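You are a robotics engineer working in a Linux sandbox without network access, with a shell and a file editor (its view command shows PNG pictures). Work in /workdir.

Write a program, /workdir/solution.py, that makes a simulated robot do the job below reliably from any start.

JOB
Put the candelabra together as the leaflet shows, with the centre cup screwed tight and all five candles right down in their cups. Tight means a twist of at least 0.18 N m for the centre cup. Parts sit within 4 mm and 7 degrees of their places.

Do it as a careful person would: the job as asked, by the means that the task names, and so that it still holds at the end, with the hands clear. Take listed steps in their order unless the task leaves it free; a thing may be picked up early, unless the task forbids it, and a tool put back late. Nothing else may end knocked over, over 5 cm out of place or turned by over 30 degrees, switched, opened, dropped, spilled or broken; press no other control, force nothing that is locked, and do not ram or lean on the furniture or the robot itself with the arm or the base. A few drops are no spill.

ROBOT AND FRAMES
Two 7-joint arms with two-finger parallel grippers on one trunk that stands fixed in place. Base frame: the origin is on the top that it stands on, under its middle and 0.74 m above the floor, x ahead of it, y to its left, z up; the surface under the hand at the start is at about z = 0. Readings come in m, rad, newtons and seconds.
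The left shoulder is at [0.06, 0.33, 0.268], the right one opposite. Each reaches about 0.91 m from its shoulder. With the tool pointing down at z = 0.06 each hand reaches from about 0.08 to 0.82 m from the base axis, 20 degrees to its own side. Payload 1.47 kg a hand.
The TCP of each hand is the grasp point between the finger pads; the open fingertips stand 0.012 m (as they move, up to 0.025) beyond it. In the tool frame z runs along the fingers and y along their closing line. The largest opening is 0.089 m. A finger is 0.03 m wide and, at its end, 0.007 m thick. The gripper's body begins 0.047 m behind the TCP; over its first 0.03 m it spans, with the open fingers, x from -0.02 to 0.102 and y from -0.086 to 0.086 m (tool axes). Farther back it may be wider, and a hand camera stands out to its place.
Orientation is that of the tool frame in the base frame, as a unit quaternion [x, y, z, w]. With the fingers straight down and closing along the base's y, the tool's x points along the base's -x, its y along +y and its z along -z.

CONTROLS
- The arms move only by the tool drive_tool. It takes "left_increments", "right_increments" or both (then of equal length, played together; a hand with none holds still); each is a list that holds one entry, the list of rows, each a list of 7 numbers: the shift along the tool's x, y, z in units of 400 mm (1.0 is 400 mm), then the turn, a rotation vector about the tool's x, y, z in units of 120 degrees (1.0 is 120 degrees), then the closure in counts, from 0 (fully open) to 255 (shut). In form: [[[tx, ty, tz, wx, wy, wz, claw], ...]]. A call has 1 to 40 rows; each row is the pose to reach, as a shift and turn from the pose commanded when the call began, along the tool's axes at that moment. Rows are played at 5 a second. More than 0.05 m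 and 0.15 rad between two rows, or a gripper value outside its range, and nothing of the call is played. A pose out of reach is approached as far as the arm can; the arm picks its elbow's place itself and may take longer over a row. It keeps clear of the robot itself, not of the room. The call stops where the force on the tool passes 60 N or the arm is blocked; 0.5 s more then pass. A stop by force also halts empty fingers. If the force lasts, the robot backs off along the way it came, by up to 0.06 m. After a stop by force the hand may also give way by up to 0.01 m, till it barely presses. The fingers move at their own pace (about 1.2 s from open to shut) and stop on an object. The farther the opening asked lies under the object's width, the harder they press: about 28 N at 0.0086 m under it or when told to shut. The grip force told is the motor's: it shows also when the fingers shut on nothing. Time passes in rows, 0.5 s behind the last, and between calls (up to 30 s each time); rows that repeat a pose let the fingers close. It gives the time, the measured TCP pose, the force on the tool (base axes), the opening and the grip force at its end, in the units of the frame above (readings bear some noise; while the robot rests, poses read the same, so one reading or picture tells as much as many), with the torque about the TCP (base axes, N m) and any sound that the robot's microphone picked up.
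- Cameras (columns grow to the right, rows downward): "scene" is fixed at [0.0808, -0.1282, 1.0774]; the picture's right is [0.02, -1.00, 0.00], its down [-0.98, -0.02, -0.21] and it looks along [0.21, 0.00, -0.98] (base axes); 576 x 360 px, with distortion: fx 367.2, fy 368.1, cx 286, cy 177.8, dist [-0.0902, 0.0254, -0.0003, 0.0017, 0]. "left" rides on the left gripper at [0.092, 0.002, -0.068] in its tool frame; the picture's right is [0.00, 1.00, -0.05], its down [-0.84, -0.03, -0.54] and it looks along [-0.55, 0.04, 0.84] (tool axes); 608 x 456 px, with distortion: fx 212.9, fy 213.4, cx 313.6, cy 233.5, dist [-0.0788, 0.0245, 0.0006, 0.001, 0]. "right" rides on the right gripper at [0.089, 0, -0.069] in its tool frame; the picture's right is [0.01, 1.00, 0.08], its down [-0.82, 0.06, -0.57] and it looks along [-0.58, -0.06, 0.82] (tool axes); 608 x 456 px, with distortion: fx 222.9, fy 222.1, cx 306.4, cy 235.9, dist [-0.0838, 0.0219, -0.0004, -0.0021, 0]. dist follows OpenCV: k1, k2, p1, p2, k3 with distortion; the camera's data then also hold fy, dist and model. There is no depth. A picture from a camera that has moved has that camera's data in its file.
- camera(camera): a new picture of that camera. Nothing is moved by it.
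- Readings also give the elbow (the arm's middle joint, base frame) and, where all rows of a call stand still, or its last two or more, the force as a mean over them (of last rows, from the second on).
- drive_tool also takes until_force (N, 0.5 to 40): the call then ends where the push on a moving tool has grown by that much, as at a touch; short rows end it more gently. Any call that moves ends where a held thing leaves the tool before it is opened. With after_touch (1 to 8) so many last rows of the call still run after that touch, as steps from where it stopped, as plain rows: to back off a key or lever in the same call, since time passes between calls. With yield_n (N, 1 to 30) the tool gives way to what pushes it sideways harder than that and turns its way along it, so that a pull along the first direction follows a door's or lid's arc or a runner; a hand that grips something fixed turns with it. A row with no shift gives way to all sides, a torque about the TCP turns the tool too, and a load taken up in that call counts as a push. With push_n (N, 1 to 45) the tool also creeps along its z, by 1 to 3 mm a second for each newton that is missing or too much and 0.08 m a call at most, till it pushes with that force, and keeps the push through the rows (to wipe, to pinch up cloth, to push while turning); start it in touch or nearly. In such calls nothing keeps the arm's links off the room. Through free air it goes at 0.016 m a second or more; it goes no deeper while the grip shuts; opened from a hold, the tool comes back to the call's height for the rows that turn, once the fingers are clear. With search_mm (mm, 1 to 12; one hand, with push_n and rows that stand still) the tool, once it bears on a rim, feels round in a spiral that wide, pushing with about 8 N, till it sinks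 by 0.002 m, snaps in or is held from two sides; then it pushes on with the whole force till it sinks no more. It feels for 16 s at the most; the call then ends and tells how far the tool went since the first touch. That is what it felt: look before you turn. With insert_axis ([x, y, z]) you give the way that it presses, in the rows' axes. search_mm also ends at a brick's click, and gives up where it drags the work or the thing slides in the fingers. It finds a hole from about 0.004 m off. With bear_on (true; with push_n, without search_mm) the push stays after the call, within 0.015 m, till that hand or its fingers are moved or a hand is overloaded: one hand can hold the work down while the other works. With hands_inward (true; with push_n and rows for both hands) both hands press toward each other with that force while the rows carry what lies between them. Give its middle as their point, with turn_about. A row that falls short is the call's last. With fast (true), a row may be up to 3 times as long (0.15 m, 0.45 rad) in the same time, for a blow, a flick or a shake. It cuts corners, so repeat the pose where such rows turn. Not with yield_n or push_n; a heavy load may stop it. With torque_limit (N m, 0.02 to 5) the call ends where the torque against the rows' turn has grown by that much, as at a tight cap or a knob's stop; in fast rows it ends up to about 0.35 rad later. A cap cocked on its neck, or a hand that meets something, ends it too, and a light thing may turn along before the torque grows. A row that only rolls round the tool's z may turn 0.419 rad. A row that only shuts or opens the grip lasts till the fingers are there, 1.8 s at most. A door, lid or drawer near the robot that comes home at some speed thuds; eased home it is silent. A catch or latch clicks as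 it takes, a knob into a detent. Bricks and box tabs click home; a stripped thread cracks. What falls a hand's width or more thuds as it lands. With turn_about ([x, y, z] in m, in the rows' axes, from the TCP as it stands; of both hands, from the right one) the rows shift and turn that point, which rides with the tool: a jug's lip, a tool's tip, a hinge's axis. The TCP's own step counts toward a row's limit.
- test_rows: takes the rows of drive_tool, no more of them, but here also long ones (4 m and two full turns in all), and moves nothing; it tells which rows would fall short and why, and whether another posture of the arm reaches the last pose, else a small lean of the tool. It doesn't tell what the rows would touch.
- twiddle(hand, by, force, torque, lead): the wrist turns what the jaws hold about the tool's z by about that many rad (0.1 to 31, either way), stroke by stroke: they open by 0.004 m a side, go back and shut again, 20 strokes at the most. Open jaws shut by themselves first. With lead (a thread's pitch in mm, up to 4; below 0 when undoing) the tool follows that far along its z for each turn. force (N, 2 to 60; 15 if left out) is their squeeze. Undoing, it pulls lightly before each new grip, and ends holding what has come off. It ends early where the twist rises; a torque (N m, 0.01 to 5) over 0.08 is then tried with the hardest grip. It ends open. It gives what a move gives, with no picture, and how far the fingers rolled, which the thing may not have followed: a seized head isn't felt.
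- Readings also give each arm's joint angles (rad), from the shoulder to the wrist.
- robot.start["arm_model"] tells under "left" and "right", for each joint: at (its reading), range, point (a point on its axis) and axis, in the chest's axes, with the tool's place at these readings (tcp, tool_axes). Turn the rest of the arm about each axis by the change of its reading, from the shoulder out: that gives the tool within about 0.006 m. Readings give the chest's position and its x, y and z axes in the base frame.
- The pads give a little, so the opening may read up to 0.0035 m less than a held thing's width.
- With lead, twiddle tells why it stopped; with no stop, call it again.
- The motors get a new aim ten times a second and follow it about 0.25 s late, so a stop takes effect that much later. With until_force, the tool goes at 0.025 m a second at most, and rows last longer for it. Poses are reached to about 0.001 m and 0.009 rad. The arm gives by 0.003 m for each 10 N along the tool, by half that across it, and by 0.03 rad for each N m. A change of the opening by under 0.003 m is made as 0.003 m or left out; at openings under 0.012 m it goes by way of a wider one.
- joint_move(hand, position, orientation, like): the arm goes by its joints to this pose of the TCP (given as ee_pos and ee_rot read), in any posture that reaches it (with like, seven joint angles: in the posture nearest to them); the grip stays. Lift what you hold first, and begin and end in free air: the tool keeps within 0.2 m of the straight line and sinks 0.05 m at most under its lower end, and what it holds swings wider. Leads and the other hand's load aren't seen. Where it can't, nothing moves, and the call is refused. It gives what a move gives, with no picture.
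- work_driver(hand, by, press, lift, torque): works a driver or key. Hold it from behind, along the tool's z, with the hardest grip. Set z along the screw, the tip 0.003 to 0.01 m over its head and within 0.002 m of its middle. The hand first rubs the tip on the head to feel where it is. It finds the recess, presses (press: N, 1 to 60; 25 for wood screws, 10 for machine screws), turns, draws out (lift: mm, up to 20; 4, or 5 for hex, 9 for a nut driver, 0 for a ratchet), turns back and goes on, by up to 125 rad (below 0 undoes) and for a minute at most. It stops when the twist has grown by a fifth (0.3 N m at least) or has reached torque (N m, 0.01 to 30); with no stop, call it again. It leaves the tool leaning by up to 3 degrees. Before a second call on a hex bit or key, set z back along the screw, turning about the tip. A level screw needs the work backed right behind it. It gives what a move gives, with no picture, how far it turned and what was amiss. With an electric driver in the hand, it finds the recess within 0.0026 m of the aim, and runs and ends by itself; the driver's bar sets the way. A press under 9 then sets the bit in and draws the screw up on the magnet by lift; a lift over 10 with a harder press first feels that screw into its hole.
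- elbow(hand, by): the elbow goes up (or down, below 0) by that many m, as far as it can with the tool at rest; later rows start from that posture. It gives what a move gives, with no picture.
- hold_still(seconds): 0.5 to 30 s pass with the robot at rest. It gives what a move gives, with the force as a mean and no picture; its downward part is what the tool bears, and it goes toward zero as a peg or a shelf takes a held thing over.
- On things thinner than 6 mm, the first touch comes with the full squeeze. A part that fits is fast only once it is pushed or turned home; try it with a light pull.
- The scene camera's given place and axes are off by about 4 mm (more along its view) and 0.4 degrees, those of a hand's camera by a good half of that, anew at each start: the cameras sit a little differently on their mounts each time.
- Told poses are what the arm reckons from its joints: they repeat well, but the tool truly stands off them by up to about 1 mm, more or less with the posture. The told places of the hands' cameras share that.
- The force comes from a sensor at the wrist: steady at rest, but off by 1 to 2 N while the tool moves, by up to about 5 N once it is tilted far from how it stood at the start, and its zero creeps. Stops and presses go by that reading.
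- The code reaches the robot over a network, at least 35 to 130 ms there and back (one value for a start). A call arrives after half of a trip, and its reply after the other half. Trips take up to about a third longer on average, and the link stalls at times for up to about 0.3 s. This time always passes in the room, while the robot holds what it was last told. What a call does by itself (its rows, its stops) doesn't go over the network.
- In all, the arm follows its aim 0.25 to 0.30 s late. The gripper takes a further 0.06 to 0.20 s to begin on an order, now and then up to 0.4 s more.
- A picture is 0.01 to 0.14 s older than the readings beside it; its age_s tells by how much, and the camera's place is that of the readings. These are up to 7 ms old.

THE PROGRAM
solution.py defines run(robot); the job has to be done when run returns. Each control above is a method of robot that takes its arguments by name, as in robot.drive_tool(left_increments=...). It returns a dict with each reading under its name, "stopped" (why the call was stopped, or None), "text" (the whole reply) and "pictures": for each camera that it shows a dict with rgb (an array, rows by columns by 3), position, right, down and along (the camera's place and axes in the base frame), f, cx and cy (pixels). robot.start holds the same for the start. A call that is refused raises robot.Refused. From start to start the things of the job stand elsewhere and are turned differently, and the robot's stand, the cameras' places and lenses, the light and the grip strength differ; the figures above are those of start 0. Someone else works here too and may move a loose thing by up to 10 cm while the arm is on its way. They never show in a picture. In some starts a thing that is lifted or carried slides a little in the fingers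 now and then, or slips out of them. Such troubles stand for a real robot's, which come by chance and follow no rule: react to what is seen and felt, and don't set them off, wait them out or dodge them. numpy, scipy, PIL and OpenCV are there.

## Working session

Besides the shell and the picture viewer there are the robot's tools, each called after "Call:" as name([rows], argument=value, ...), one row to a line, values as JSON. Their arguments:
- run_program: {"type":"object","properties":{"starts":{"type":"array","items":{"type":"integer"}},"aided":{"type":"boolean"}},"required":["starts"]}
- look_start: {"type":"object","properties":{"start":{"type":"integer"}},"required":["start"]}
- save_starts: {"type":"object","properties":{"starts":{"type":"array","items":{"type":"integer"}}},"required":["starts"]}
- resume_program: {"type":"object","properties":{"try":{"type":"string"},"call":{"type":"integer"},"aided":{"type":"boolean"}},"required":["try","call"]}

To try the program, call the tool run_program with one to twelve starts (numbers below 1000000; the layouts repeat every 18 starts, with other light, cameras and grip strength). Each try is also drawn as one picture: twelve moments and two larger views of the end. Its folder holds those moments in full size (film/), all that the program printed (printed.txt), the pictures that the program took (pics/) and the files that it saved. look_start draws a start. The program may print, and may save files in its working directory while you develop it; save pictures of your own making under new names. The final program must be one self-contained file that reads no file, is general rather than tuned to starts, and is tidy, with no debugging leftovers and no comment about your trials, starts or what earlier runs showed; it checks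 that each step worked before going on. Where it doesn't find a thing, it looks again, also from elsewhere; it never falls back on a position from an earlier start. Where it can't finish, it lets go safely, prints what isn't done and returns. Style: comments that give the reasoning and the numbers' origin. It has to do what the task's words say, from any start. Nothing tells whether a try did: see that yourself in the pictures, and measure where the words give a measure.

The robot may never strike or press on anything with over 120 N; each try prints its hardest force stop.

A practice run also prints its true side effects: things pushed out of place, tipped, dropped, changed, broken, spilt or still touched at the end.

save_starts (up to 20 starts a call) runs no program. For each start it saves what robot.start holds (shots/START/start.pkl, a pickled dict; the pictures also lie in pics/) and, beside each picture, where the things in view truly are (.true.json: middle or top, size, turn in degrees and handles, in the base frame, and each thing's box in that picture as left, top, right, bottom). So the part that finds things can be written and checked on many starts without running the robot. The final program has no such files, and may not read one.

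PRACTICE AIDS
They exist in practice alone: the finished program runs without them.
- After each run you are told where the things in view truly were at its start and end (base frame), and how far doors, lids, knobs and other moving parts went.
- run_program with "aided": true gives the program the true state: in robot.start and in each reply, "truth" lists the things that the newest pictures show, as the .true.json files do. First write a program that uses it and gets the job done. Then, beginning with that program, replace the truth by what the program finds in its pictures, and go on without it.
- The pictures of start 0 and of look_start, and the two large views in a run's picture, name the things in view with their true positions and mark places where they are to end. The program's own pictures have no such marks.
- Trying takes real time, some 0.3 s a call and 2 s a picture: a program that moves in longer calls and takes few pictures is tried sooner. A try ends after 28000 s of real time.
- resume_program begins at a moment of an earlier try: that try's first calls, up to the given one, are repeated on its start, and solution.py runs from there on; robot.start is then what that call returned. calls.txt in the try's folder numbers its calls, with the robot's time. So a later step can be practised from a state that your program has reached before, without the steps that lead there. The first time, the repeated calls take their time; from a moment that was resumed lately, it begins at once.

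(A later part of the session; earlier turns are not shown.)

```bash
cd /workdir && cat src/p3_room.py
```

```text
# ---------------------------------------------------------------------------
# The table and what stands on it
# ---------------------------------------------------------------------------

class Table:
    """Wherever a camera has seen cloth, the sight line is free. All else counts as taken."""

    CELL = 0.01
    TALLEST = 0.28  # the leaflet, at 0.265, is the tallest thing on the table

    def __init__(self):
        self.level = -0.005  # midway in the range that the robot's stand allows, till it is felt
        self.xs, self.ys = 0.35 + span(0.75, self.CELL), span(1.0, self.CELL)  # all that the arms reach
        self.cells = lattice(self.xs, self.ys, [0.0])
        self.heights = np.full(len(self.cells), self.TALLEST)
        self.edges = None

    def carve(self, view):
        for height in np.arange(0, self.TALLEST - 0.01, 0.02):
            open_cells = np.flatnonzero(self.heights > height)
            pixels = view.project(self.cells[open_cells] + (self.level + height) * Z)
            framed = view.frames(pixels)
            column, row = pixels[framed].round().astype(int).T
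            self.heights[open_cells[framed][view.cloth[row, column] > 0]] = height
        bare = ndimage.binary_opening((self.heights == 0).reshape(len(self.xs), -1), np.ones((4, 4)))
        self.edges = ConvexHull(self.cells[bare.ravel(), :2]).equations

    def inset(self, points):
        """How far points lie within the table's outline. Any side may be a wall, but for those behind the robot."""
        beyond = points[..., :2] @ self.edges[:, :2].T + self.edges[:, 2]
        return -np.where((self.edges[:, 0] < -0.3) & (points[..., 2:3] > self.TALLEST), -1, beyond).max(-1)

    def height_at(self, point):
        return self.heights[norm((self.cells - point)[:, :2]).argmin()]

    def claim(self, thing):
        """Take a recognised part off the map; from now on its own shape stands for it."""
        # A standing candle has its block, 24 mm high, for up to 45 mm round it.
        in_block = thing.shape is CANDLE and thing.pose[2, 2] > 0.9
        close = np.flatnonzero(norm((self.cells - thing.middle)[:, :2]) < 0.2)
        close = close[cKDTree(thing.cloud[:, :2]).query(self.cells[close, :2])[0] < (0.045 if in_block else 0.025)]
        self.heights[close] = np.minimum(self.heights[close], 0.024 * in_block)

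    def clutter(self):
        """Surface points of all that the map holds."""
        heights = self.heights * (self.inset(self.cells) > 0)
        lowest = ndimage.minimum_filter(heights.reshape(len(self.xs), -1), 3).ravel()
        layers = [self.cells[(lowest < z) & (z < heights)] + z * Z for z in np.arange(0.01, self.TALLEST, 0.02)]
        return np.concatenate(layers + [(self.cells + heights[:, None] * Z)[heights > 0]]) + self.level * Z


# ---------------------------------------------------------------------------
# The arms
# ---------------------------------------------------------------------------

DOWN = turn(Y, np.pi)
ROW_SHIFT, ROW_TURN = 0.02, 0.1  # an easy pace, at 5 rows a second


class Trouble(Exception):
    """A step did not work out."""


class NoWay(Trouble):
    """A move was not made, so nothing has been disturbed."""


class Hopeless(Exception):
    """Trying again is of no use."""


def pinch(gap, margin):
    """A cost that is 0 with the margin kept and 1 at touch."""
    return (1 - gap / margin).clip(0, None) ** 2


TOO_RISKY = 1.3  # for a sum of such costs


def box_gap(points, boxes):
    """Each point's distance from the nearest box; below zero inside."""
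    beyond = np.maximum(boxes[:, None, 0] - points, points - boxes[:, None, 1])
    return (norm(beyond.clip(0, None)) + beyond.max(-1).clip(None, 0)).min(0)


def straight(start, goal, step):
    """Poses a row apart, from start (left out) to goal."""
    move = inv(start) @ goal
    rows = int(max(norm(place(move)) / step, norm(rotvec(move)) / ROW_TURN)) + 1
    shares = np.arange(1, rows + 1) / rows
    return start @ shift(shares[:, None] * place(move)) @ turn(rotvec(move), shares)


def legs(a, b, step):
    """Joint angles from a (left out) to b; the last joint has a short lever and may go thrice as far."""
    return np.linspace(a, b, int(np.ceil((abs(b - a) / (1, 1, 1, 1, 1, 1, 3)).max() / step)) + 1)[1:]


class Arm:
    def __init__(self, robot, name):
        self.robot, self.name, self.reading = robot, name, robot.start
        model, chest = robot.start["arm_model"][name], shift(robot.start["chest position"])
        chest[:3, :3] = np.transpose(robot.start["chest axes"])
        self.rest, self.range = np.array(model["at"]), np.array(model["range"])
        self.pivots, self.axes = carry(chest, np.array(model["point"])), unit(np.array(model["axis"]) @ chest[:3, :3].T)
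        self.rest_tool = shift(model["tcp"])
        self.rest_tool[:3, :3] = np.transpose(model["tool_axes"])
        self.rest_tool = chest @ self.rest_tool
        self.shoulder = self.pivots[0]
        self.mount = Mount()
        self.aim, self.claw = self.pose, 0
        # The thing in the hand, its pose in the tool frame, and the opening at which it was taken.
        self.held, self.grip, self.width = None, None, 0.0
        self.first_view = self.look()
        self.eye = carry(inv(self.pose), self.first_view.eye)

    def read(self, what):
        return np.array(self.reading[f"{self.name}_{what}"], float)

    @property
    def pose(self):
        return shift(self.read("ee_pos")) @ turn(Rotation.from_quat(self.read("ee_rot")).as_rotvec())

    @property
    def opening(self):
        return float(self.read("opening"))

    def look(self):
        picture = self.robot.camera(camera=self.name)["pictures"][self.name]
        return View(picture, self.mount, self.pose, self.opening)

    def chain(self, angles):
        """Tool poses, joint pivots and joint axes for rows of joint angles."""
        pose, pivots, axes = shift(0 * angles[:, :3]), [], []
        for pivot, axis, angle in zip(self.pivots, self.axes, (angles - self.rest).T):
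            pivots.append(pose[:, :3, :3] @ pivot + place(pose))
            axes.append(pose[:, :3, :3] @ axis)
            pose = pose @ about(pivot, turn(axis, angle))
        return pose @ self.rest_tool, np.stack(pivots, 1), np.stack(axes, 1)

    def solve(self, poses):
        """Joint angles for tool poses with the elbow up (third joint at 0), and by how much they miss."""
        bearing = heading(place(poses) - 0.25 * poses[:, :3, 2] - self.shoulder)
        side = np.sign(self.axes[0, 2])  # the arms mirror each other
        angles = np.tile([0, 0, 0, 1.2, 0, 1.2, 0.0], (len(poses), 1))
        angles[:, 0] = side * bearing
        angles[:, 6] = side * (bearing - heading(poses[:, :3, 1]) - np.pi / 2)
        for _ in range(14):
            tool, pivots, axes = self.chain(angles)
            error = np.hstack([place(poses) - place(tool), 0.3 * rotvec(poses @ inv(tool))])
            jacobian = np.dstack([np.cross(axes, place(tool)[:, None] - pivots), 0.3 * axes])
            jacobian[:, 2] = 0
            step = (jacobian @ np.linalg.solve(jacobian.swapaxes(1, 2) @ jacobian + 1e-4 * np.eye(6), error[..., None]))[..., 0]
            angles += step / np.maximum(1, abs(step).max(1, keepdims=True) / 0.4)
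        return wrap(angles), norm(error)

    def balls(self, angles):
        """The arm as spheres (x, y, z, radius): upper arm and elbow, forearm and wrist, hand, camera."""
        tool, pivots, _ = self.chain(angles)
        shoulder, elbow, wrist, flange = pivots[:, 0], pivots[:, 3], pivots[:, 5], pivots[:, 6]
        eye = tool[:, :3, :3] @ self.eye + place(tool)
        spheres = [(a + share * (b - a), radius) for a, b, sizes in (
            (shoulder, elbow, {0: 0.11, 0.35: 0.08, 0.7: 0.09, 1: 0.11}),
            (elbow, wrist, {0.25: 0.08, 0.5: 0.06, 0.75: 0.06, 1: 0.07}),
            (flange, place(tool), {-0.6: 0.06, 0: 0.06, 0.5: 0.08, 0.9: 0.05})) for share, radius in sizes.items()]
        return np.stack([np.c_[centre, np.full(len(angles), radius)] for centre, radius in spheres + [(eye, 0.035)]], 1)

    def note(self, reading, aim=None):
        """Take in a reply. Tells why the arm stopped early, or None."""
        self.reading = reading
        # Rows count from the commanded pose, which the motors follow in steps of 1 mm and 0.5 degrees.
        # Keeping track of it avoids adding up these roundings.
        self.aim = self.pose if aim is None or self.miss(aim) > 4 * MM else aim
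        if self.held:
            self.held.pose = self.pose @ self.grip
            if self.opening < self.width - 3 * MM:
                lost, self.held = self.held, None
                raise Trouble(f"the {lost.shape.name} slipped out of the {self.name} hand")
        return reading["stopped"]

    def miss(self, goal):
        """How far the tool is from a pose; a turn counts as at 0.1 m from the TCP."""
        error = inv(self.pose) @ goal
        return np.maximum(norm(place(error)), 0.1 * norm(rotvec(error)))

    def drive(self, poses, **options):
        moves = inv(self.aim) @ poses
        rows = np.c_[place(moves) / 0.4, rotvec(moves) / (120 * DEG), np.full(len(moves), self.claw)]
        return self.note(self.robot.drive_tool(**{f"{self.name}_increments": [rows.tolist()]}, **options), poses[-1])

    def move(self, goal):
        if self.drive(np.concatenate([straight(self.aim, goal, ROW_SHIFT), [goal]])) or self.miss(goal) > 5 * MM:
            raise Trouble(f"the {self.name} hand was held up")

    def feel(self, goal, force, step=4 * MM):
        """Move toward a pose till the push has grown by so many newtons. Tells whether it did."""
        start, way = self.aim, place(goal) - place(self.aim)
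        if not self.drive(straight(start, goal, max(step, norm(way) / 39)), until_force=force):
            return False
        self.aim = shift(unit(way) * (unit(way) @ (place(self.pose) - place(goal)))) @ goal
        return True

    def swing(self, goal, angles):
        try:
            reply = self.robot.joint_move(hand=self.name, position=place(goal).tolist(), like=angles.tolist(),
                                          orientation=Rotation.from_matrix(goal[:3, :3]).as_quat().tolist())
        except self.robot.Refused as refusal:
            raise NoWay(f"the {self.name} arm refused a move: {refusal}") from refusal
        if self.note(reply, goal):
            raise Trouble(f"the {self.name} arm did not get there: {reply['stopped']}")

    def open_to(self, opening):
        self.claw = int(np.clip(255 * (1 - opening / WIDEST), 0, 255))
        self.drive(np.array([self.aim] * 2))


class Planner:
    """Moves the arms clear of the table, the things on it and each other."""

    def __init__(self, robot):
        self.robot, self.table, self.things = robot, Table(), []
        self.arms = [Arm(robot, name) for name in ("left", "right")]
        for view in [View(robot.start["pictures"]["scene"], Mount())] + [arm.first_view for arm in self.arms]:
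            self.table.carve(view)

    def other(self, arm):
        return self.arms[arm is self.arms[0]]

    def obstacles(self, skip=()):
        return np.concatenate([self.table.clutter()] + [thing.cloud for thing in self.things if thing not in skip])

    def judge(self, arm, opening, points, alone=False):
        """A function that gives the risk of tool poses: 0 is easy, from 1 on something touches or is out of reach.

        points are the obstacles on the table. alone leaves out the hand's load and the other arm, which will make room.
        """
        bodies = [(np.eye(4), hand_boxes(opening))]
        if arm.held and not alone:
            bodies.append((arm.grip, np.array([[arm.held.shape.low, arm.held.shape.high]])))
        corners = np.concatenate([carry(frame, lattice(*box.T)) for frame, boxes in bodies for box in boxes])
        tree = cKDTree(points)
        # The camera pole at the origin and the arms' columns are higher than the table's map.
        balls = [(0, 0, z, 0.05) for z in np.arange(0.05, 0.9, 0.05)]
        balls += [(*a.shoulder[:2], z, 0.065) for a in self.arms for z in np.arange(0.05, 0.3, 0.05)]
        rival = self.other(arm).balls(self.other(arm).read("joint angles")[None])[0]
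        balls = np.vstack([balls, rival[:1] if alone else rival])

        def gap(pose, spots):
            return np.min([box_gap(carry(inv(pose @ frame), spots), boxes) for frame, boxes in bodies], axis=0)

        def risk(poses, angles=None):
            angles, miss = arm.solve(poses) if angles is None else (angles, 0)
            # Near a joint's end the elbow swings out; a stretched elbow or straight wrist is singular.
            spare = np.minimum(angles - arm.range[:, 0], arm.range[:, 1] - angles)
            cost = (pinch(spare, 0.45).sum(1) + pinch(2.75 - angles[:, 3], 0.4) + pinch(angles[:, 5] - 0.1, 0.4)
                    + pinch(2.2 - abs(angles[:, 4]), 0.7) + np.minimum(miss / MM, 10))
            links, outer = arm.balls(angles)[:, 2:9], carry(poses, corners)
            cost += pinch((norm(links[:, :, None, :3] - balls[:, :3]) - links[..., 3:] - balls[:, 3])[:, 2:].min((1, 2)), 0.03)
            cost += pinch((tree.query(links[..., :3], distance_upper_bound=0.15)[0] - links[..., 3])[:, 2:].min(1), 0.03)
            cost += pinch((self.table.inset(links) - links[..., 3]).min(1) + 0.02, 0.04)
            cost += pinch(self.table.inset(outer).min(1) + 0.01, 0.04) + pinch(outer[..., 2].min(1) - self.table.level, 1.5 * MM)
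            for index in np.flatnonzero(cost < 5):
                pose = poses[index]
                near = points[((points > outer[index].min(0) - 0.02) & (points < outer[index].max(0) + 0.02)).all(1)]
                cost[index] += pinch(gap(pose, near).min(initial=1), 0.02)
                cost[index] += pinch((gap(pose, balls[:, :3]) - balls[:, 3]).min(), 0.03)
            return cost

        return risk

    def routes(self, arm, goal):
        """Ways to a goal as lists of joint angles, the plainest and lowest first."""
        ends = np.array([arm.pose, goal])
        now, end = arm.read("joint angles"), arm.solve(ends)[0][1]
        floors = [0] + [z for z in (0.17, 0.23, 0.29, 0.35, 0.42) if z > ends[:, 2, 3].min()]
        # A detour rolls the hand at one spot of the way only, drawn in toward the shoulder and away from walls.
        for detour, floor in itertools.product([None, *lattice((0.5, 0, 1), (0, 0.1, 0.2))], floors):
            lifts = (floor - ends[:, 2, 3]).clip(0, None)
            corners, miss = arm.solve(shift(lifts[:, None] * Z) @ ends)
            a, b = np.where(lifts[:, None] > 0, corners, [now, end])
            route = [now, a, b, end]
            if detour is not None:
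                spot = arm.chain((a + detour[0] * (b - a))[None])[0]
                via, miss = arm.solve(shift(detour[1] * unit((arm.shoulder - place(spot)) * (1, 1, 0))) @ spot)
                route[2:2] = np.r_[via[0, :6], a[6]], np.r_[via[0, :6], b[6]]
            if miss.max() < MM:
                yield route

    def travel(self, arm, goal, yielding=False):
        """Long moves go by the joints: along rows the arm would swing its elbow out as the hand turns."""
        if not yielding:
            self.make_room(arm, goal)
        risk = self.judge(arm, arm.opening, self.obstacles([arm.held]))
        best, least = None, 1
        for route in self.routes(arm, goal):
            angles = np.concatenate([route[:1]] + [legs(a, b, 0.06) for a, b in zip(route, route[1:])])
            risks = risk(arm.chain(angles)[0], angles)
            # A tight start or goal is no fault of the way; what counts is a risk that rises in between.
            worst = (risks - np.maximum(np.minimum.accumulate(risks), np.minimum.accumulate(risks[::-1])[::-1])).max()
            if worst < least - 0.05 and risks[-1] < TOO_RISKY:
                best, least = route, worst
            if least < 0.1:
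                break
        if best is None:
            raise NoWay(f"no free way for the {arm.name} hand")
        for angles in np.concatenate([legs(a, b, 1.0) for a, b in zip(best, best[1:])])[:-1]:
            arm.swing(arm.chain(angles[None])[0][0], angles)
        arm.swing(goal, best[-1])

    def make_room(self, arm, goal):
        """Take the other arm away from this one's way to a goal."""
        rival, ends = self.other(arm), np.array([arm.pose, goal])
        ways = [np.linspace(*arm.solve(shift(rise * Z) @ ends)[0], 6) for rise in (0, 0.15)]
        busy = arm.balls(np.concatenate(ways)).reshape(-1, 4)

        def crowding(angles):
            balls = rival.balls(angles)[:, 2:, None]
            return pinch((norm(balls[..., :3] - busy[:, :3]) - balls[..., 3] - busy[:, 3]).min((1, 2)), 0.25)

        now = crowding(rival.read("joint angles")[None])[0]
        if now > 0.3:
            self.park(rival, crowding, now)

    def park(self, arm, crowding, worst):
        """Draw an arm in, high up by its shoulder, where that is less in the way than worst."""
        outward = np.sign(arm.shoulder[1]) * np.arange(-40, 121, 20) * DEG  # never behind the camera pole
        bearing, radius, height, roll = lattice(outward, (0.23, 0.32), (0.34, 0.48, 0.62), span(1.6, 1.6)).T
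        spots = (shift(arm.shoulder * (1, 1, 0)) @ turn(Z, bearing) @ shift(np.c_[radius, 0 * radius, height])
                 @ turn(Z, np.pi + roll) @ DOWN)
        crowded, risk = crowding(arm.solve(spots)[0]), self.judge(arm, arm.opening, self.obstacles())(spots)
        cost = crowded + risk + 0.3 * height + [0.1 * arm.miss(spot) for spot in spots]
        for index in np.argsort(cost)[:12]:
            if risk[index] < 0.7 and crowded[index] < 0.8 * worst:
                with contextlib.suppress(NoWay):
                    return self.travel(arm, spots[index], yielding=True)

    def look_at(self, point, distance, arms=None, bearing=None):
        """A picture of a point from above, by the hand that gets there best; None if neither does.

        With a bearing the camera stands 25 degrees off the vertical to that side.
        """
        yaw, lean, slant = lattice(np.arange(12) * 30 * DEG, (0, 20 * DEG), (15 * DEG, 25 * DEG, 35 * DEG)).T
        # The fingers hide what lies more than 40 degrees from the tool's axis.
        rays = np.c_[-np.sin(slant), 0 * slant, np.cos(slant)]
        poses = shift(point) @ turn(Z, yaw) @ turn(Y, lean) @ DOWN
        sight = -(poses[:, :3, :3] @ rays[..., None])[..., 0]
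        wanted = Z if bearing is None else (turn(Z, bearing) @ turn(Y, 25 * DEG))[:3, 2]
        options = []
        for arm in arms or [arm for arm in self.arms if not arm.held]:
            spots = poses @ shift(-distance * rays - arm.eye)
            risk = self.judge(arm, WIDEST, self.obstacles(), alone=True)(spots)
            cost = risk + 0.5 * norm(sight - wanted) + 0.2 * abs(slant - 25 * DEG) + [0.2 * arm.miss(spot) for spot in spots]
            options += [(cost[i], arm, spots[i]) for i in np.argsort(cost)[:2] if risk[i] < 0.7]
        for _, arm, spot in sorted(options, key=lambda option: option[0]):
            with contextlib.suppress(NoWay):
                self.travel(arm, spot)
                if arm.claw:
                    arm.open_to(WIDEST)
                view = arm.look()
                self.table.carve(view)
                return view
        return None
```

```bash
cd /workdir && cat src/p4_find.py src/p5_look.py
```

```text
# ---------------------------------------------------------------------------
# Finding the parts
# ---------------------------------------------------------------------------

UPRIGHT, LYING, INVERTED = np.eye(4), turn(X, np.pi / 2), turn(X, np.pi)
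# How each part can rest, and the turn about the vertical after which it looks the same from afar (0: round).
RESTS = {FOOT: [(UPRIGHT, 0)],
         LONG: [(UPRIGHT, np.pi), (LYING, 2 * np.pi)],
         SHORT: [(UPRIGHT, np.pi), (LYING, 2 * np.pi)],
         CANDLE: [(UPRIGHT, 0)] + [(LYING @ turn(X, prop), 2 * np.pi) for prop in (0, 0.3, -0.3)],  # one end on the block
         PAN: [(UPRIGHT, 0), (INVERTED, 0)],
         CUP: [(UPRIGHT, 0), (INVERTED, 0), (LYING, 2 * np.pi)],
         BEAD: [(UPRIGHT, 0), (LYING, np.pi)]}


def rested(shape, poses, level):
    """The poses raised or lowered till the part's lowest point is at that level."""
    return shift((level - carry(poses, shape.points)[..., 2].min(-1))[..., None] * Z) @ poses


def is_red(tints):
    """Wax gives about 0.7 here, brass and silver less than 0.2."""
    return tints[..., 0] - 0.4 * tints[..., 1] > 0.42


def colour(thing, views):
    spots = np.concatenate([sample(np.dstack([view.tints, view.cloth]), view.project(thing.cloud)) for view in views])
    if spots[:, 3].mean() > 0.7:
        return "green"
    tints = np.median(spots[spots[:, 3] < 0.8], 0)
    return "red" if is_red(tints) else "gold" if tints[1] > 0.5 else "silver"  # brass gives about 0.8, silver 0.3


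class Plan:
    """The table from above: where do the pictures agree that something stands, and where something red?"""

    CELL = 0.003

    def __init__(self, table, views, known):
        self.table = table
        xs, ys = 0.38 + span(0.48, self.CELL), span(0.85, self.CELL)
        self.cells = lattice(xs, ys, [table.level]).reshape(len(xs), len(ys), 3)
        within = table.inset(self.cells) > 0
        for thing in known:  # left out, so that a part right beside one still stands out
            low = thing.cloud[thing.cloud[:, 2] < table.level + 0.045]
            near = norm((self.cells - thing.middle)[..., :2]) < thing.shape.radius + 0.01
            within[near] &= cKDTree(low[:, :2]).query(self.cells[near][:, :2])[0] > 5 * MM
        # One slice cuts all that lies on the table, two more cut standing candles.
        points = self.cells[within] + np.array([0.01, 0.035, 0.09])[:, None, None] * Z
        votes = np.zeros(points.shape)
        for view in views:
            pixels = view.project(points)
            framed = view.frames(pixels)
            column, row = pixels[framed].round().astype(int).T
            votes[framed] += np.c_[np.ones(len(row)), view.cloth[row, column], is_red(view.tints[row, column])]
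        bare, red = np.moveaxis(votes[..., 1:] / (votes[..., :1] + 0.1), -1, 0)
        solid = (1 - 2.5 * bare).clip(0, None)
        self.solid, self.red_low, self.red_high = np.zeros((3, len(xs), len(ys)), np.float32)
        self.solid[within], self.red_low[within], self.red_high[within] = solid[0], (solid * red)[0], (solid * red)[1:].min(0)

    def proposals(self, shape, rest, period, count):
        """Poses at which the part's footprint is best filled and best set off from its surroundings."""
        poses = rested(shape, turn(Z, np.arange(0, period or 1e-3, 0.008 / shape.radius)) @ rest @ shift(-shape.middle), 0)
        half = int(shape.radius / self.CELL) + 8
        # Shadows and blur widen what isn't cloth by about two cells.
        layer, halo = (self.solid, 2.3) if shape is not CANDLE else (self.red_low if period else self.red_high, 1)
        scores = []
        for points in carry(poses, shape.points):
            outside = np.ones((2 * half + 1,) * 2, bool)
            outside[tuple((points[:, :2].T / self.CELL).round().astype(int) + half)] = False
            inner = ndimage.binary_fill_holes(ndimage.distance_transform_edt(outside) <= halo)
            ring = ndimage.binary_dilation(inner, iterations=3) & ~inner
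            scores.append(cv2.filter2D(layer, -1, inner / inner.sum() - ring / ring.sum()))
        best = np.max(scores, 0)
        peaks = (best == ndimage.maximum_filter(best, 9)) & (best > 0.1)
        order = np.argsort(-best[peaks])[:count]
        return shift(self.cells[peaks][order]) @ poses[np.argmax(scores, 0)[peaks][order]]


def fineness(view, point):
    """Pixels to a metre at that point."""
    return view.focal[0] / norm(point - view.eye)


def clearest(thing, views, count):
    """The views that show the thing whole and largest."""
    def merit(view):
        return (view.shows(thing.cloud).mean() - 0.5) * fineness(view, thing.middle) * unit(view.eye - thing.middle)[2]

    merits = np.array([merit(view) for view in views])
    return [views[i] for i in np.argsort(-merits)[:count] if merits[i] > 0]


def seek(group, views, reach, swing=0.0, others=()):
    """Shift the group along the table and turn it about the vertical to where it agrees best, coarse to fine."""
    pixel = 1 / max(fineness(view, group[0].middle) for view in views)
    radius = max(thing.shape.radius for thing in group)
    while reach > 1.5 * pixel:
        step = max(reach / 8, pixel)
        x, y, yaw = lattice(span(reach, step), span(reach, step), span(swing, 2 * step / radius)).T
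        motions = shift(np.c_[x, y, 0 * x]) @ about(group[0].middle, turn(Z, yaw))
        best = motions[agreement(group, views, motions, others, blur=0.5 * step / pixel, most=150).argmax()]
        for thing in group:
            thing.pose = best @ thing.pose
        reach, swing = 1.4 * step, min(swing, 3 * step / radius)


def track(group, views, others, reach, swing=0.0):
    """Fit things that rest on the table anew, near where they were. Tells how well they agree then."""
    seek(group, views, reach, swing, others)
    refine(group, views, [2 * MM, 2 * MM, 0, 0, 0, min(swing, 3 * DEG)], others, reaches=(2.5, 1.5))
    return agreement(group, views, others=others)[0]


def overlap(thing, others):
    """Whether a thing would stand within one of the others."""
    tree = cKDTree(thing.cloud)
    return any(norm(other.middle - thing.middle) < 0.015 or (tree.query(other.cloud)[0] < 3 * MM).sum() > 12
               for other in others if other is not thing)


def candidates(shape, plan, views, others):
    """Things of this shape that the pictures may show, with their agreement, the likeliest first."""
    found = []
    for rest, period in RESTS[shape]:
        for pose in plan.proposals(shape, rest, period, 4 if shape.radius > 0.08 else 20):
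            thing = Thing(shape, pose)
            shown = clearest(thing, views, 4)
            if shown and not overlap(thing, others) and colour(thing, shown) == shape.colour:
                seek([thing], shown, 0.012, 0.016 / shape.radius if period else 0)
                # From afar a pan looks the same either way up; upright is the likelier.
                found.append((agreement([thing], shown)[0] - 0.15 * (rest is INVERTED), thing))
    # Where the map shows something tall, it is more likely a tin or an arm's base.
    return sorted(found, key=lambda pair: plan.table.height_at(pair[1].middle) / 2 - pair[0])


# ---------------------------------------------------------------------------
# Looking round
# ---------------------------------------------------------------------------

KIT = {LONG: 1, SHORT: 1, PAN: 4, BEAD: 1, CANDLE: 5, CUP: 1}
BRANCHES = (LONG, SHORT)
# The least agreement at which a part counts as seen: well over half of what it gives in its true place.
SEEN = {FOOT: 0.3, LONG: 0.3, SHORT: 0.3, PAN: 0.5, BEAD: 0.42, CANDLE: 0.4, CUP: 0.28}
STUD_TOP = 0.161


def upright(thing):
    return thing.pose[2, 2] > 0.9


def round_from_above(thing):
    return thing.shape not in BRANCHES and abs(thing.pose[2, 2]) > 0.9


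def plumb(arm, point):
    """The tool at that point, straight down and rolled as it is now."""
    return shift(point) @ turn(Z, heading(arm.pose[:3, 1]) - np.pi / 2) @ DOWN


class Lookout(Planner):
    """Finds the parts and keeps their places up to date."""

    def __init__(self, robot):
        super().__init__(robot)
        self.foot, self.built = None, []  # built: the foot and all that is on it

    def look_round(self):
        """Roll each hand on the spot, to learn how far the table extends before the arms go anywhere."""
        for arm in self.arms:
            start = arm.pose
            for roll in (110 * DEG, -110 * DEG):
                with contextlib.suppress(NoWay):
                    self.travel(arm, start @ turn(Z, roll), yielding=True)
                    self.table.carve(arm.look())

    def survey(self, again):
        """Pictures of the whole table; each time again they are taken from another side."""
        views, bearing = [], again * 2.1 if again else None
        for arm in self.arms[::-1]:
            for row, y in enumerate((0.09, 0.29, 0.5)):
                for x in (0.58, 0.38, 0.18)[::(-1) ** row]:
                    point = np.array([x, np.sign(arm.shoulder[1]) * y, self.table.level])
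                    if self.table.inset(point) > 0:
                        views.append(self.look_at(point, 0.4, [arm], bearing) or self.look_at(point, 0.45, None, bearing))
        return [view for view in views if view]

    def circle(self, point, distances, arms=None):
        """Pictures of a point from all round, one for each distance."""
        views = (self.look_at(point, distance, arms, 2 * np.pi * index / len(distances))
                 for index, distance in enumerate(distances))
        return [view for view in views if view]

    def identify(self, thing):
        """Tell from close by how a small part lies, and how well it agrees then."""
        shape, others = thing.shape, [t for t in self.things if t is not thing]
        views = self.circle(thing.middle, [0.2] * 3) or self.circle(thing.middle, [0.3] * 3)
        best = (0, thing.pose)
        for rest, period in RESTS[shape] if views else ():
            for yaw in np.arange(0, period or 1, np.pi / 3):
                pose = shift(thing.middle) @ turn(Z, yaw) @ rest @ shift(-shape.middle)
                guess = Thing(shape, rested(shape, pose, self.table.level))
                score = track([guess], views, others, 0.015, np.pi / 6 * bool(period))
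                if shape is CANDLE:  # it may stand in the block, or lean on it
                    refine([guess], views, [2 * MM, 2 * MM, 3 * MM, 3 * DEG, 3 * DEG, DEG], others)
                    score = agreement([guess], views, others=others)[0]
                best = max(best, (score, guess.pose), key=lambda pair: pair[0])
        score, thing.pose = best
        return score

    def find(self, wanted, views, fallen=False):
        """Those parts of the wanted shapes that the pictures show; they join the known things."""
        plan, found = Plan(self.table, views, self.things), []
        for shape in dict.fromkeys(wanted):
            count, doubts = wanted.count(shape), 0
            for score, thing in candidates(shape, plan, views, self.things):
                if count == 0 or doubts == 4:
                    break
                if score < SEEN[shape] / 3 or overlap(thing, self.things):
                    continue
                self.things.append(thing)
                if shape.radius < 0.08 and (fallen or shape is CUP or score < SEEN[shape] or not upright(thing)):
                    score = self.identify(thing)
                elif shape is CANDLE:  # the holes of its block end 4 mm above the table
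                    thing.pose = shift(4 * MM * Z) @ thing.pose
                elif score < SEEN[shape] and (close := self.circle(thing.middle, [0.3] * 2)):
                    score = track([thing], close, self.things, 0.01, 4 * DEG)
                if score < SEEN[shape] or overlap(thing, self.things):
                    self.things.remove(thing)
                    doubts += 1
                else:
                    self.table.claim(thing)
                    found.append(thing)
                    count -= 1
        return found

    def find_again(self, thing):
        """Search for a thing that isn't where it was: first close by, then all over the table."""
        group = self.built if thing is self.foot else [thing]
        last = thing.middle * (1, 1, 0) + self.table.level * Z
        for attempt in range(4):
            # While the hands look for it, it stays among the obstacles.
            views = self.survey(attempt - 1) if attempt else self.circle(last, [0.42] * 4)
            self.things = [t for t in self.things if t not in group]
            try:
                found = self.find([thing.shape], views, fallen=True)
            finally:
                self.things += group
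            if found:
                self.things.remove(found[0])
                return found[0].pose
        raise Hopeless(f"the {thing.shape.name} is nowhere to be seen")

    def sight_post(self, views):
        """Find which way the foot's square post faces."""
        post = [view.near(carry(self.foot.pose, 0.125 * Z), 0.03) for view in views]
        poses = self.foot.pose @ turn(Z, np.arange(-45, 45, 3) * DEG)
        scores = [agreement([Thing(FOOT, pose)], post)[0] for pose in poses]
        self.foot.pose = poses[ndimage.gaussian_filter1d(scores, 1, mode="wrap").argmax()]
        refine([self.foot], post, [0, 0, 0, 0, 0, 2 * DEG], reaches=(2, 1.5))

    def circle_post(self, arms=None):
        """Five sides, so that each picture sees the square at another angle."""
        return self.circle(carry(self.foot.pose, 0.13 * Z), (0.22, 0.15, 0.22, 0.15, 0.22), arms)

    def feel_level(self, arm):
        """Touch the foot's stud with the shut fingers: that gives the table's level."""
        over = plumb(arm, carry(self.foot.pose, (STUD_TOP + fingertip(0)) * Z))
        self.travel(arm, shift(0.02 * Z) @ over)
        arm.open_to(0)
        touched = arm.feel(shift(-0.008 * Z) @ over, 2, step=MM)
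        level = place(arm.pose)[2] - fingertip(0) - STUD_TOP
        arm.move(shift(0.03 * Z) @ over)
        if not touched:
            raise Trouble("the foot's stud is not where it was seen")
        self.table.level, self.foot.pose = level, rested(FOOT, self.foot.pose, level)

    def calibrate(self):
        """Learn how each hand's camera sits, from pictures all round the foot."""
        foot, taken = self.foot, []
        for arm in sorted(self.arms, key=lambda arm: norm(arm.shoulder - foot.middle)):
            arm.mount.error = np.eye(4)
            views = self.circle_post([arm])
            if len(views) < 2:
                continue
            seek([foot], views, 0.012)
            for _ in range(2):
                refine([foot], views, [5 * MM, 5 * MM, 5 * MM * (not taken), 0, 0, 0], mount=arm.mount, reaches=(5, 3, 2, 1.5))
                if not taken:
                    self.sight_post(views)
            if min(agreement([foot], [view])[0] for view in views) < SEEN[FOOT]:
                raise Trouble("the foot can't be made out clearly")
            if not taken:
                self.feel_level(arm)
                refine([foot], views, [2 * MM, 2 * MM, 0, 0, 0, 0], mount=arm.mount)
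            taken += views
        self.sight_post(taken)

    def missing(self):
        return [shape for shape, count in KIT.items() for _ in range(count - sum(t.shape is shape for t in self.things))]

    def take_stock(self):
        """Find the foot, calibrate on it, then find the other parts."""
        views = [arm.first_view for arm in self.arms]
        self.look_round()
        for again in range(4):
            with contextlib.suppress(Trouble):
                views = self.survey(again) + views * (again == 0)
                if not self.built:
                    self.things = []
                    for self.foot in self.find([FOOT], views):
                        self.calibrate()
                        self.built = [self.foot]
                if self.built and len(self.missing()) == len(self.find(self.missing(), views)):
                    return
        raise Hopeless("not found: " + ", ".join(shape.name for shape in (self.missing() if self.built else [FOOT])))

    def sight_stand(self, views):
        """Bring the place of the foot and all on it up to date. Tells whether it is still about there."""
        if not views:
            return False
        before = [thing.pose for thing in self.built]
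        seek(self.built, views, 0.012, others=self.things)
        for thing in self.built:
            if thing.shape in BRANCHES:  # each has 6 degrees of play to either side on the post
                group = [thing] + [t for t in self.built if abs(carry(inv(thing.pose), t.middle)[0]) > 0.05]
                swings = about(thing.middle, turn(Z, span(14 * DEG, 0.5 * DEG)))
                best = swings[agreement(group, views, swings, self.things, blur=1).argmax()]
                for member in group:
                    member.pose = best @ member.pose
                refine(group, views, [0, 0, 0, 0, 0, DEG], self.things, reaches=(2.5, 1.5))
        if track(self.built, views, self.things, 0, DEG * (len(self.built) > 1)) > SEEN[FOOT]:
            return True
        for thing, pose in zip(self.built, before):
            thing.pose = pose
        return False

    def regain_stand(self):
        """Make sure of the stand's place after a mishap, which may have shifted or turned it."""
        if self.sight_stand(self.circle(self.foot.middle, [0.35] * 2)):
            return
        motion = shift(place(self.find_again(self.foot)) - place(self.foot.pose))
        for thing in self.built:
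            thing.pose = motion @ thing.pose
        bare = len(self.built) == 1
        views = self.circle_post() if bare else self.circle(self.foot.middle, [0.35] * 3)
        if views:
            track(self.built, views, self.things, 0.004, 0 if bare else np.pi)
        if not self.sight_stand(views):
            raise Trouble("the foot can't be made out clearly")
        if bare:
            self.sight_post(views)
```

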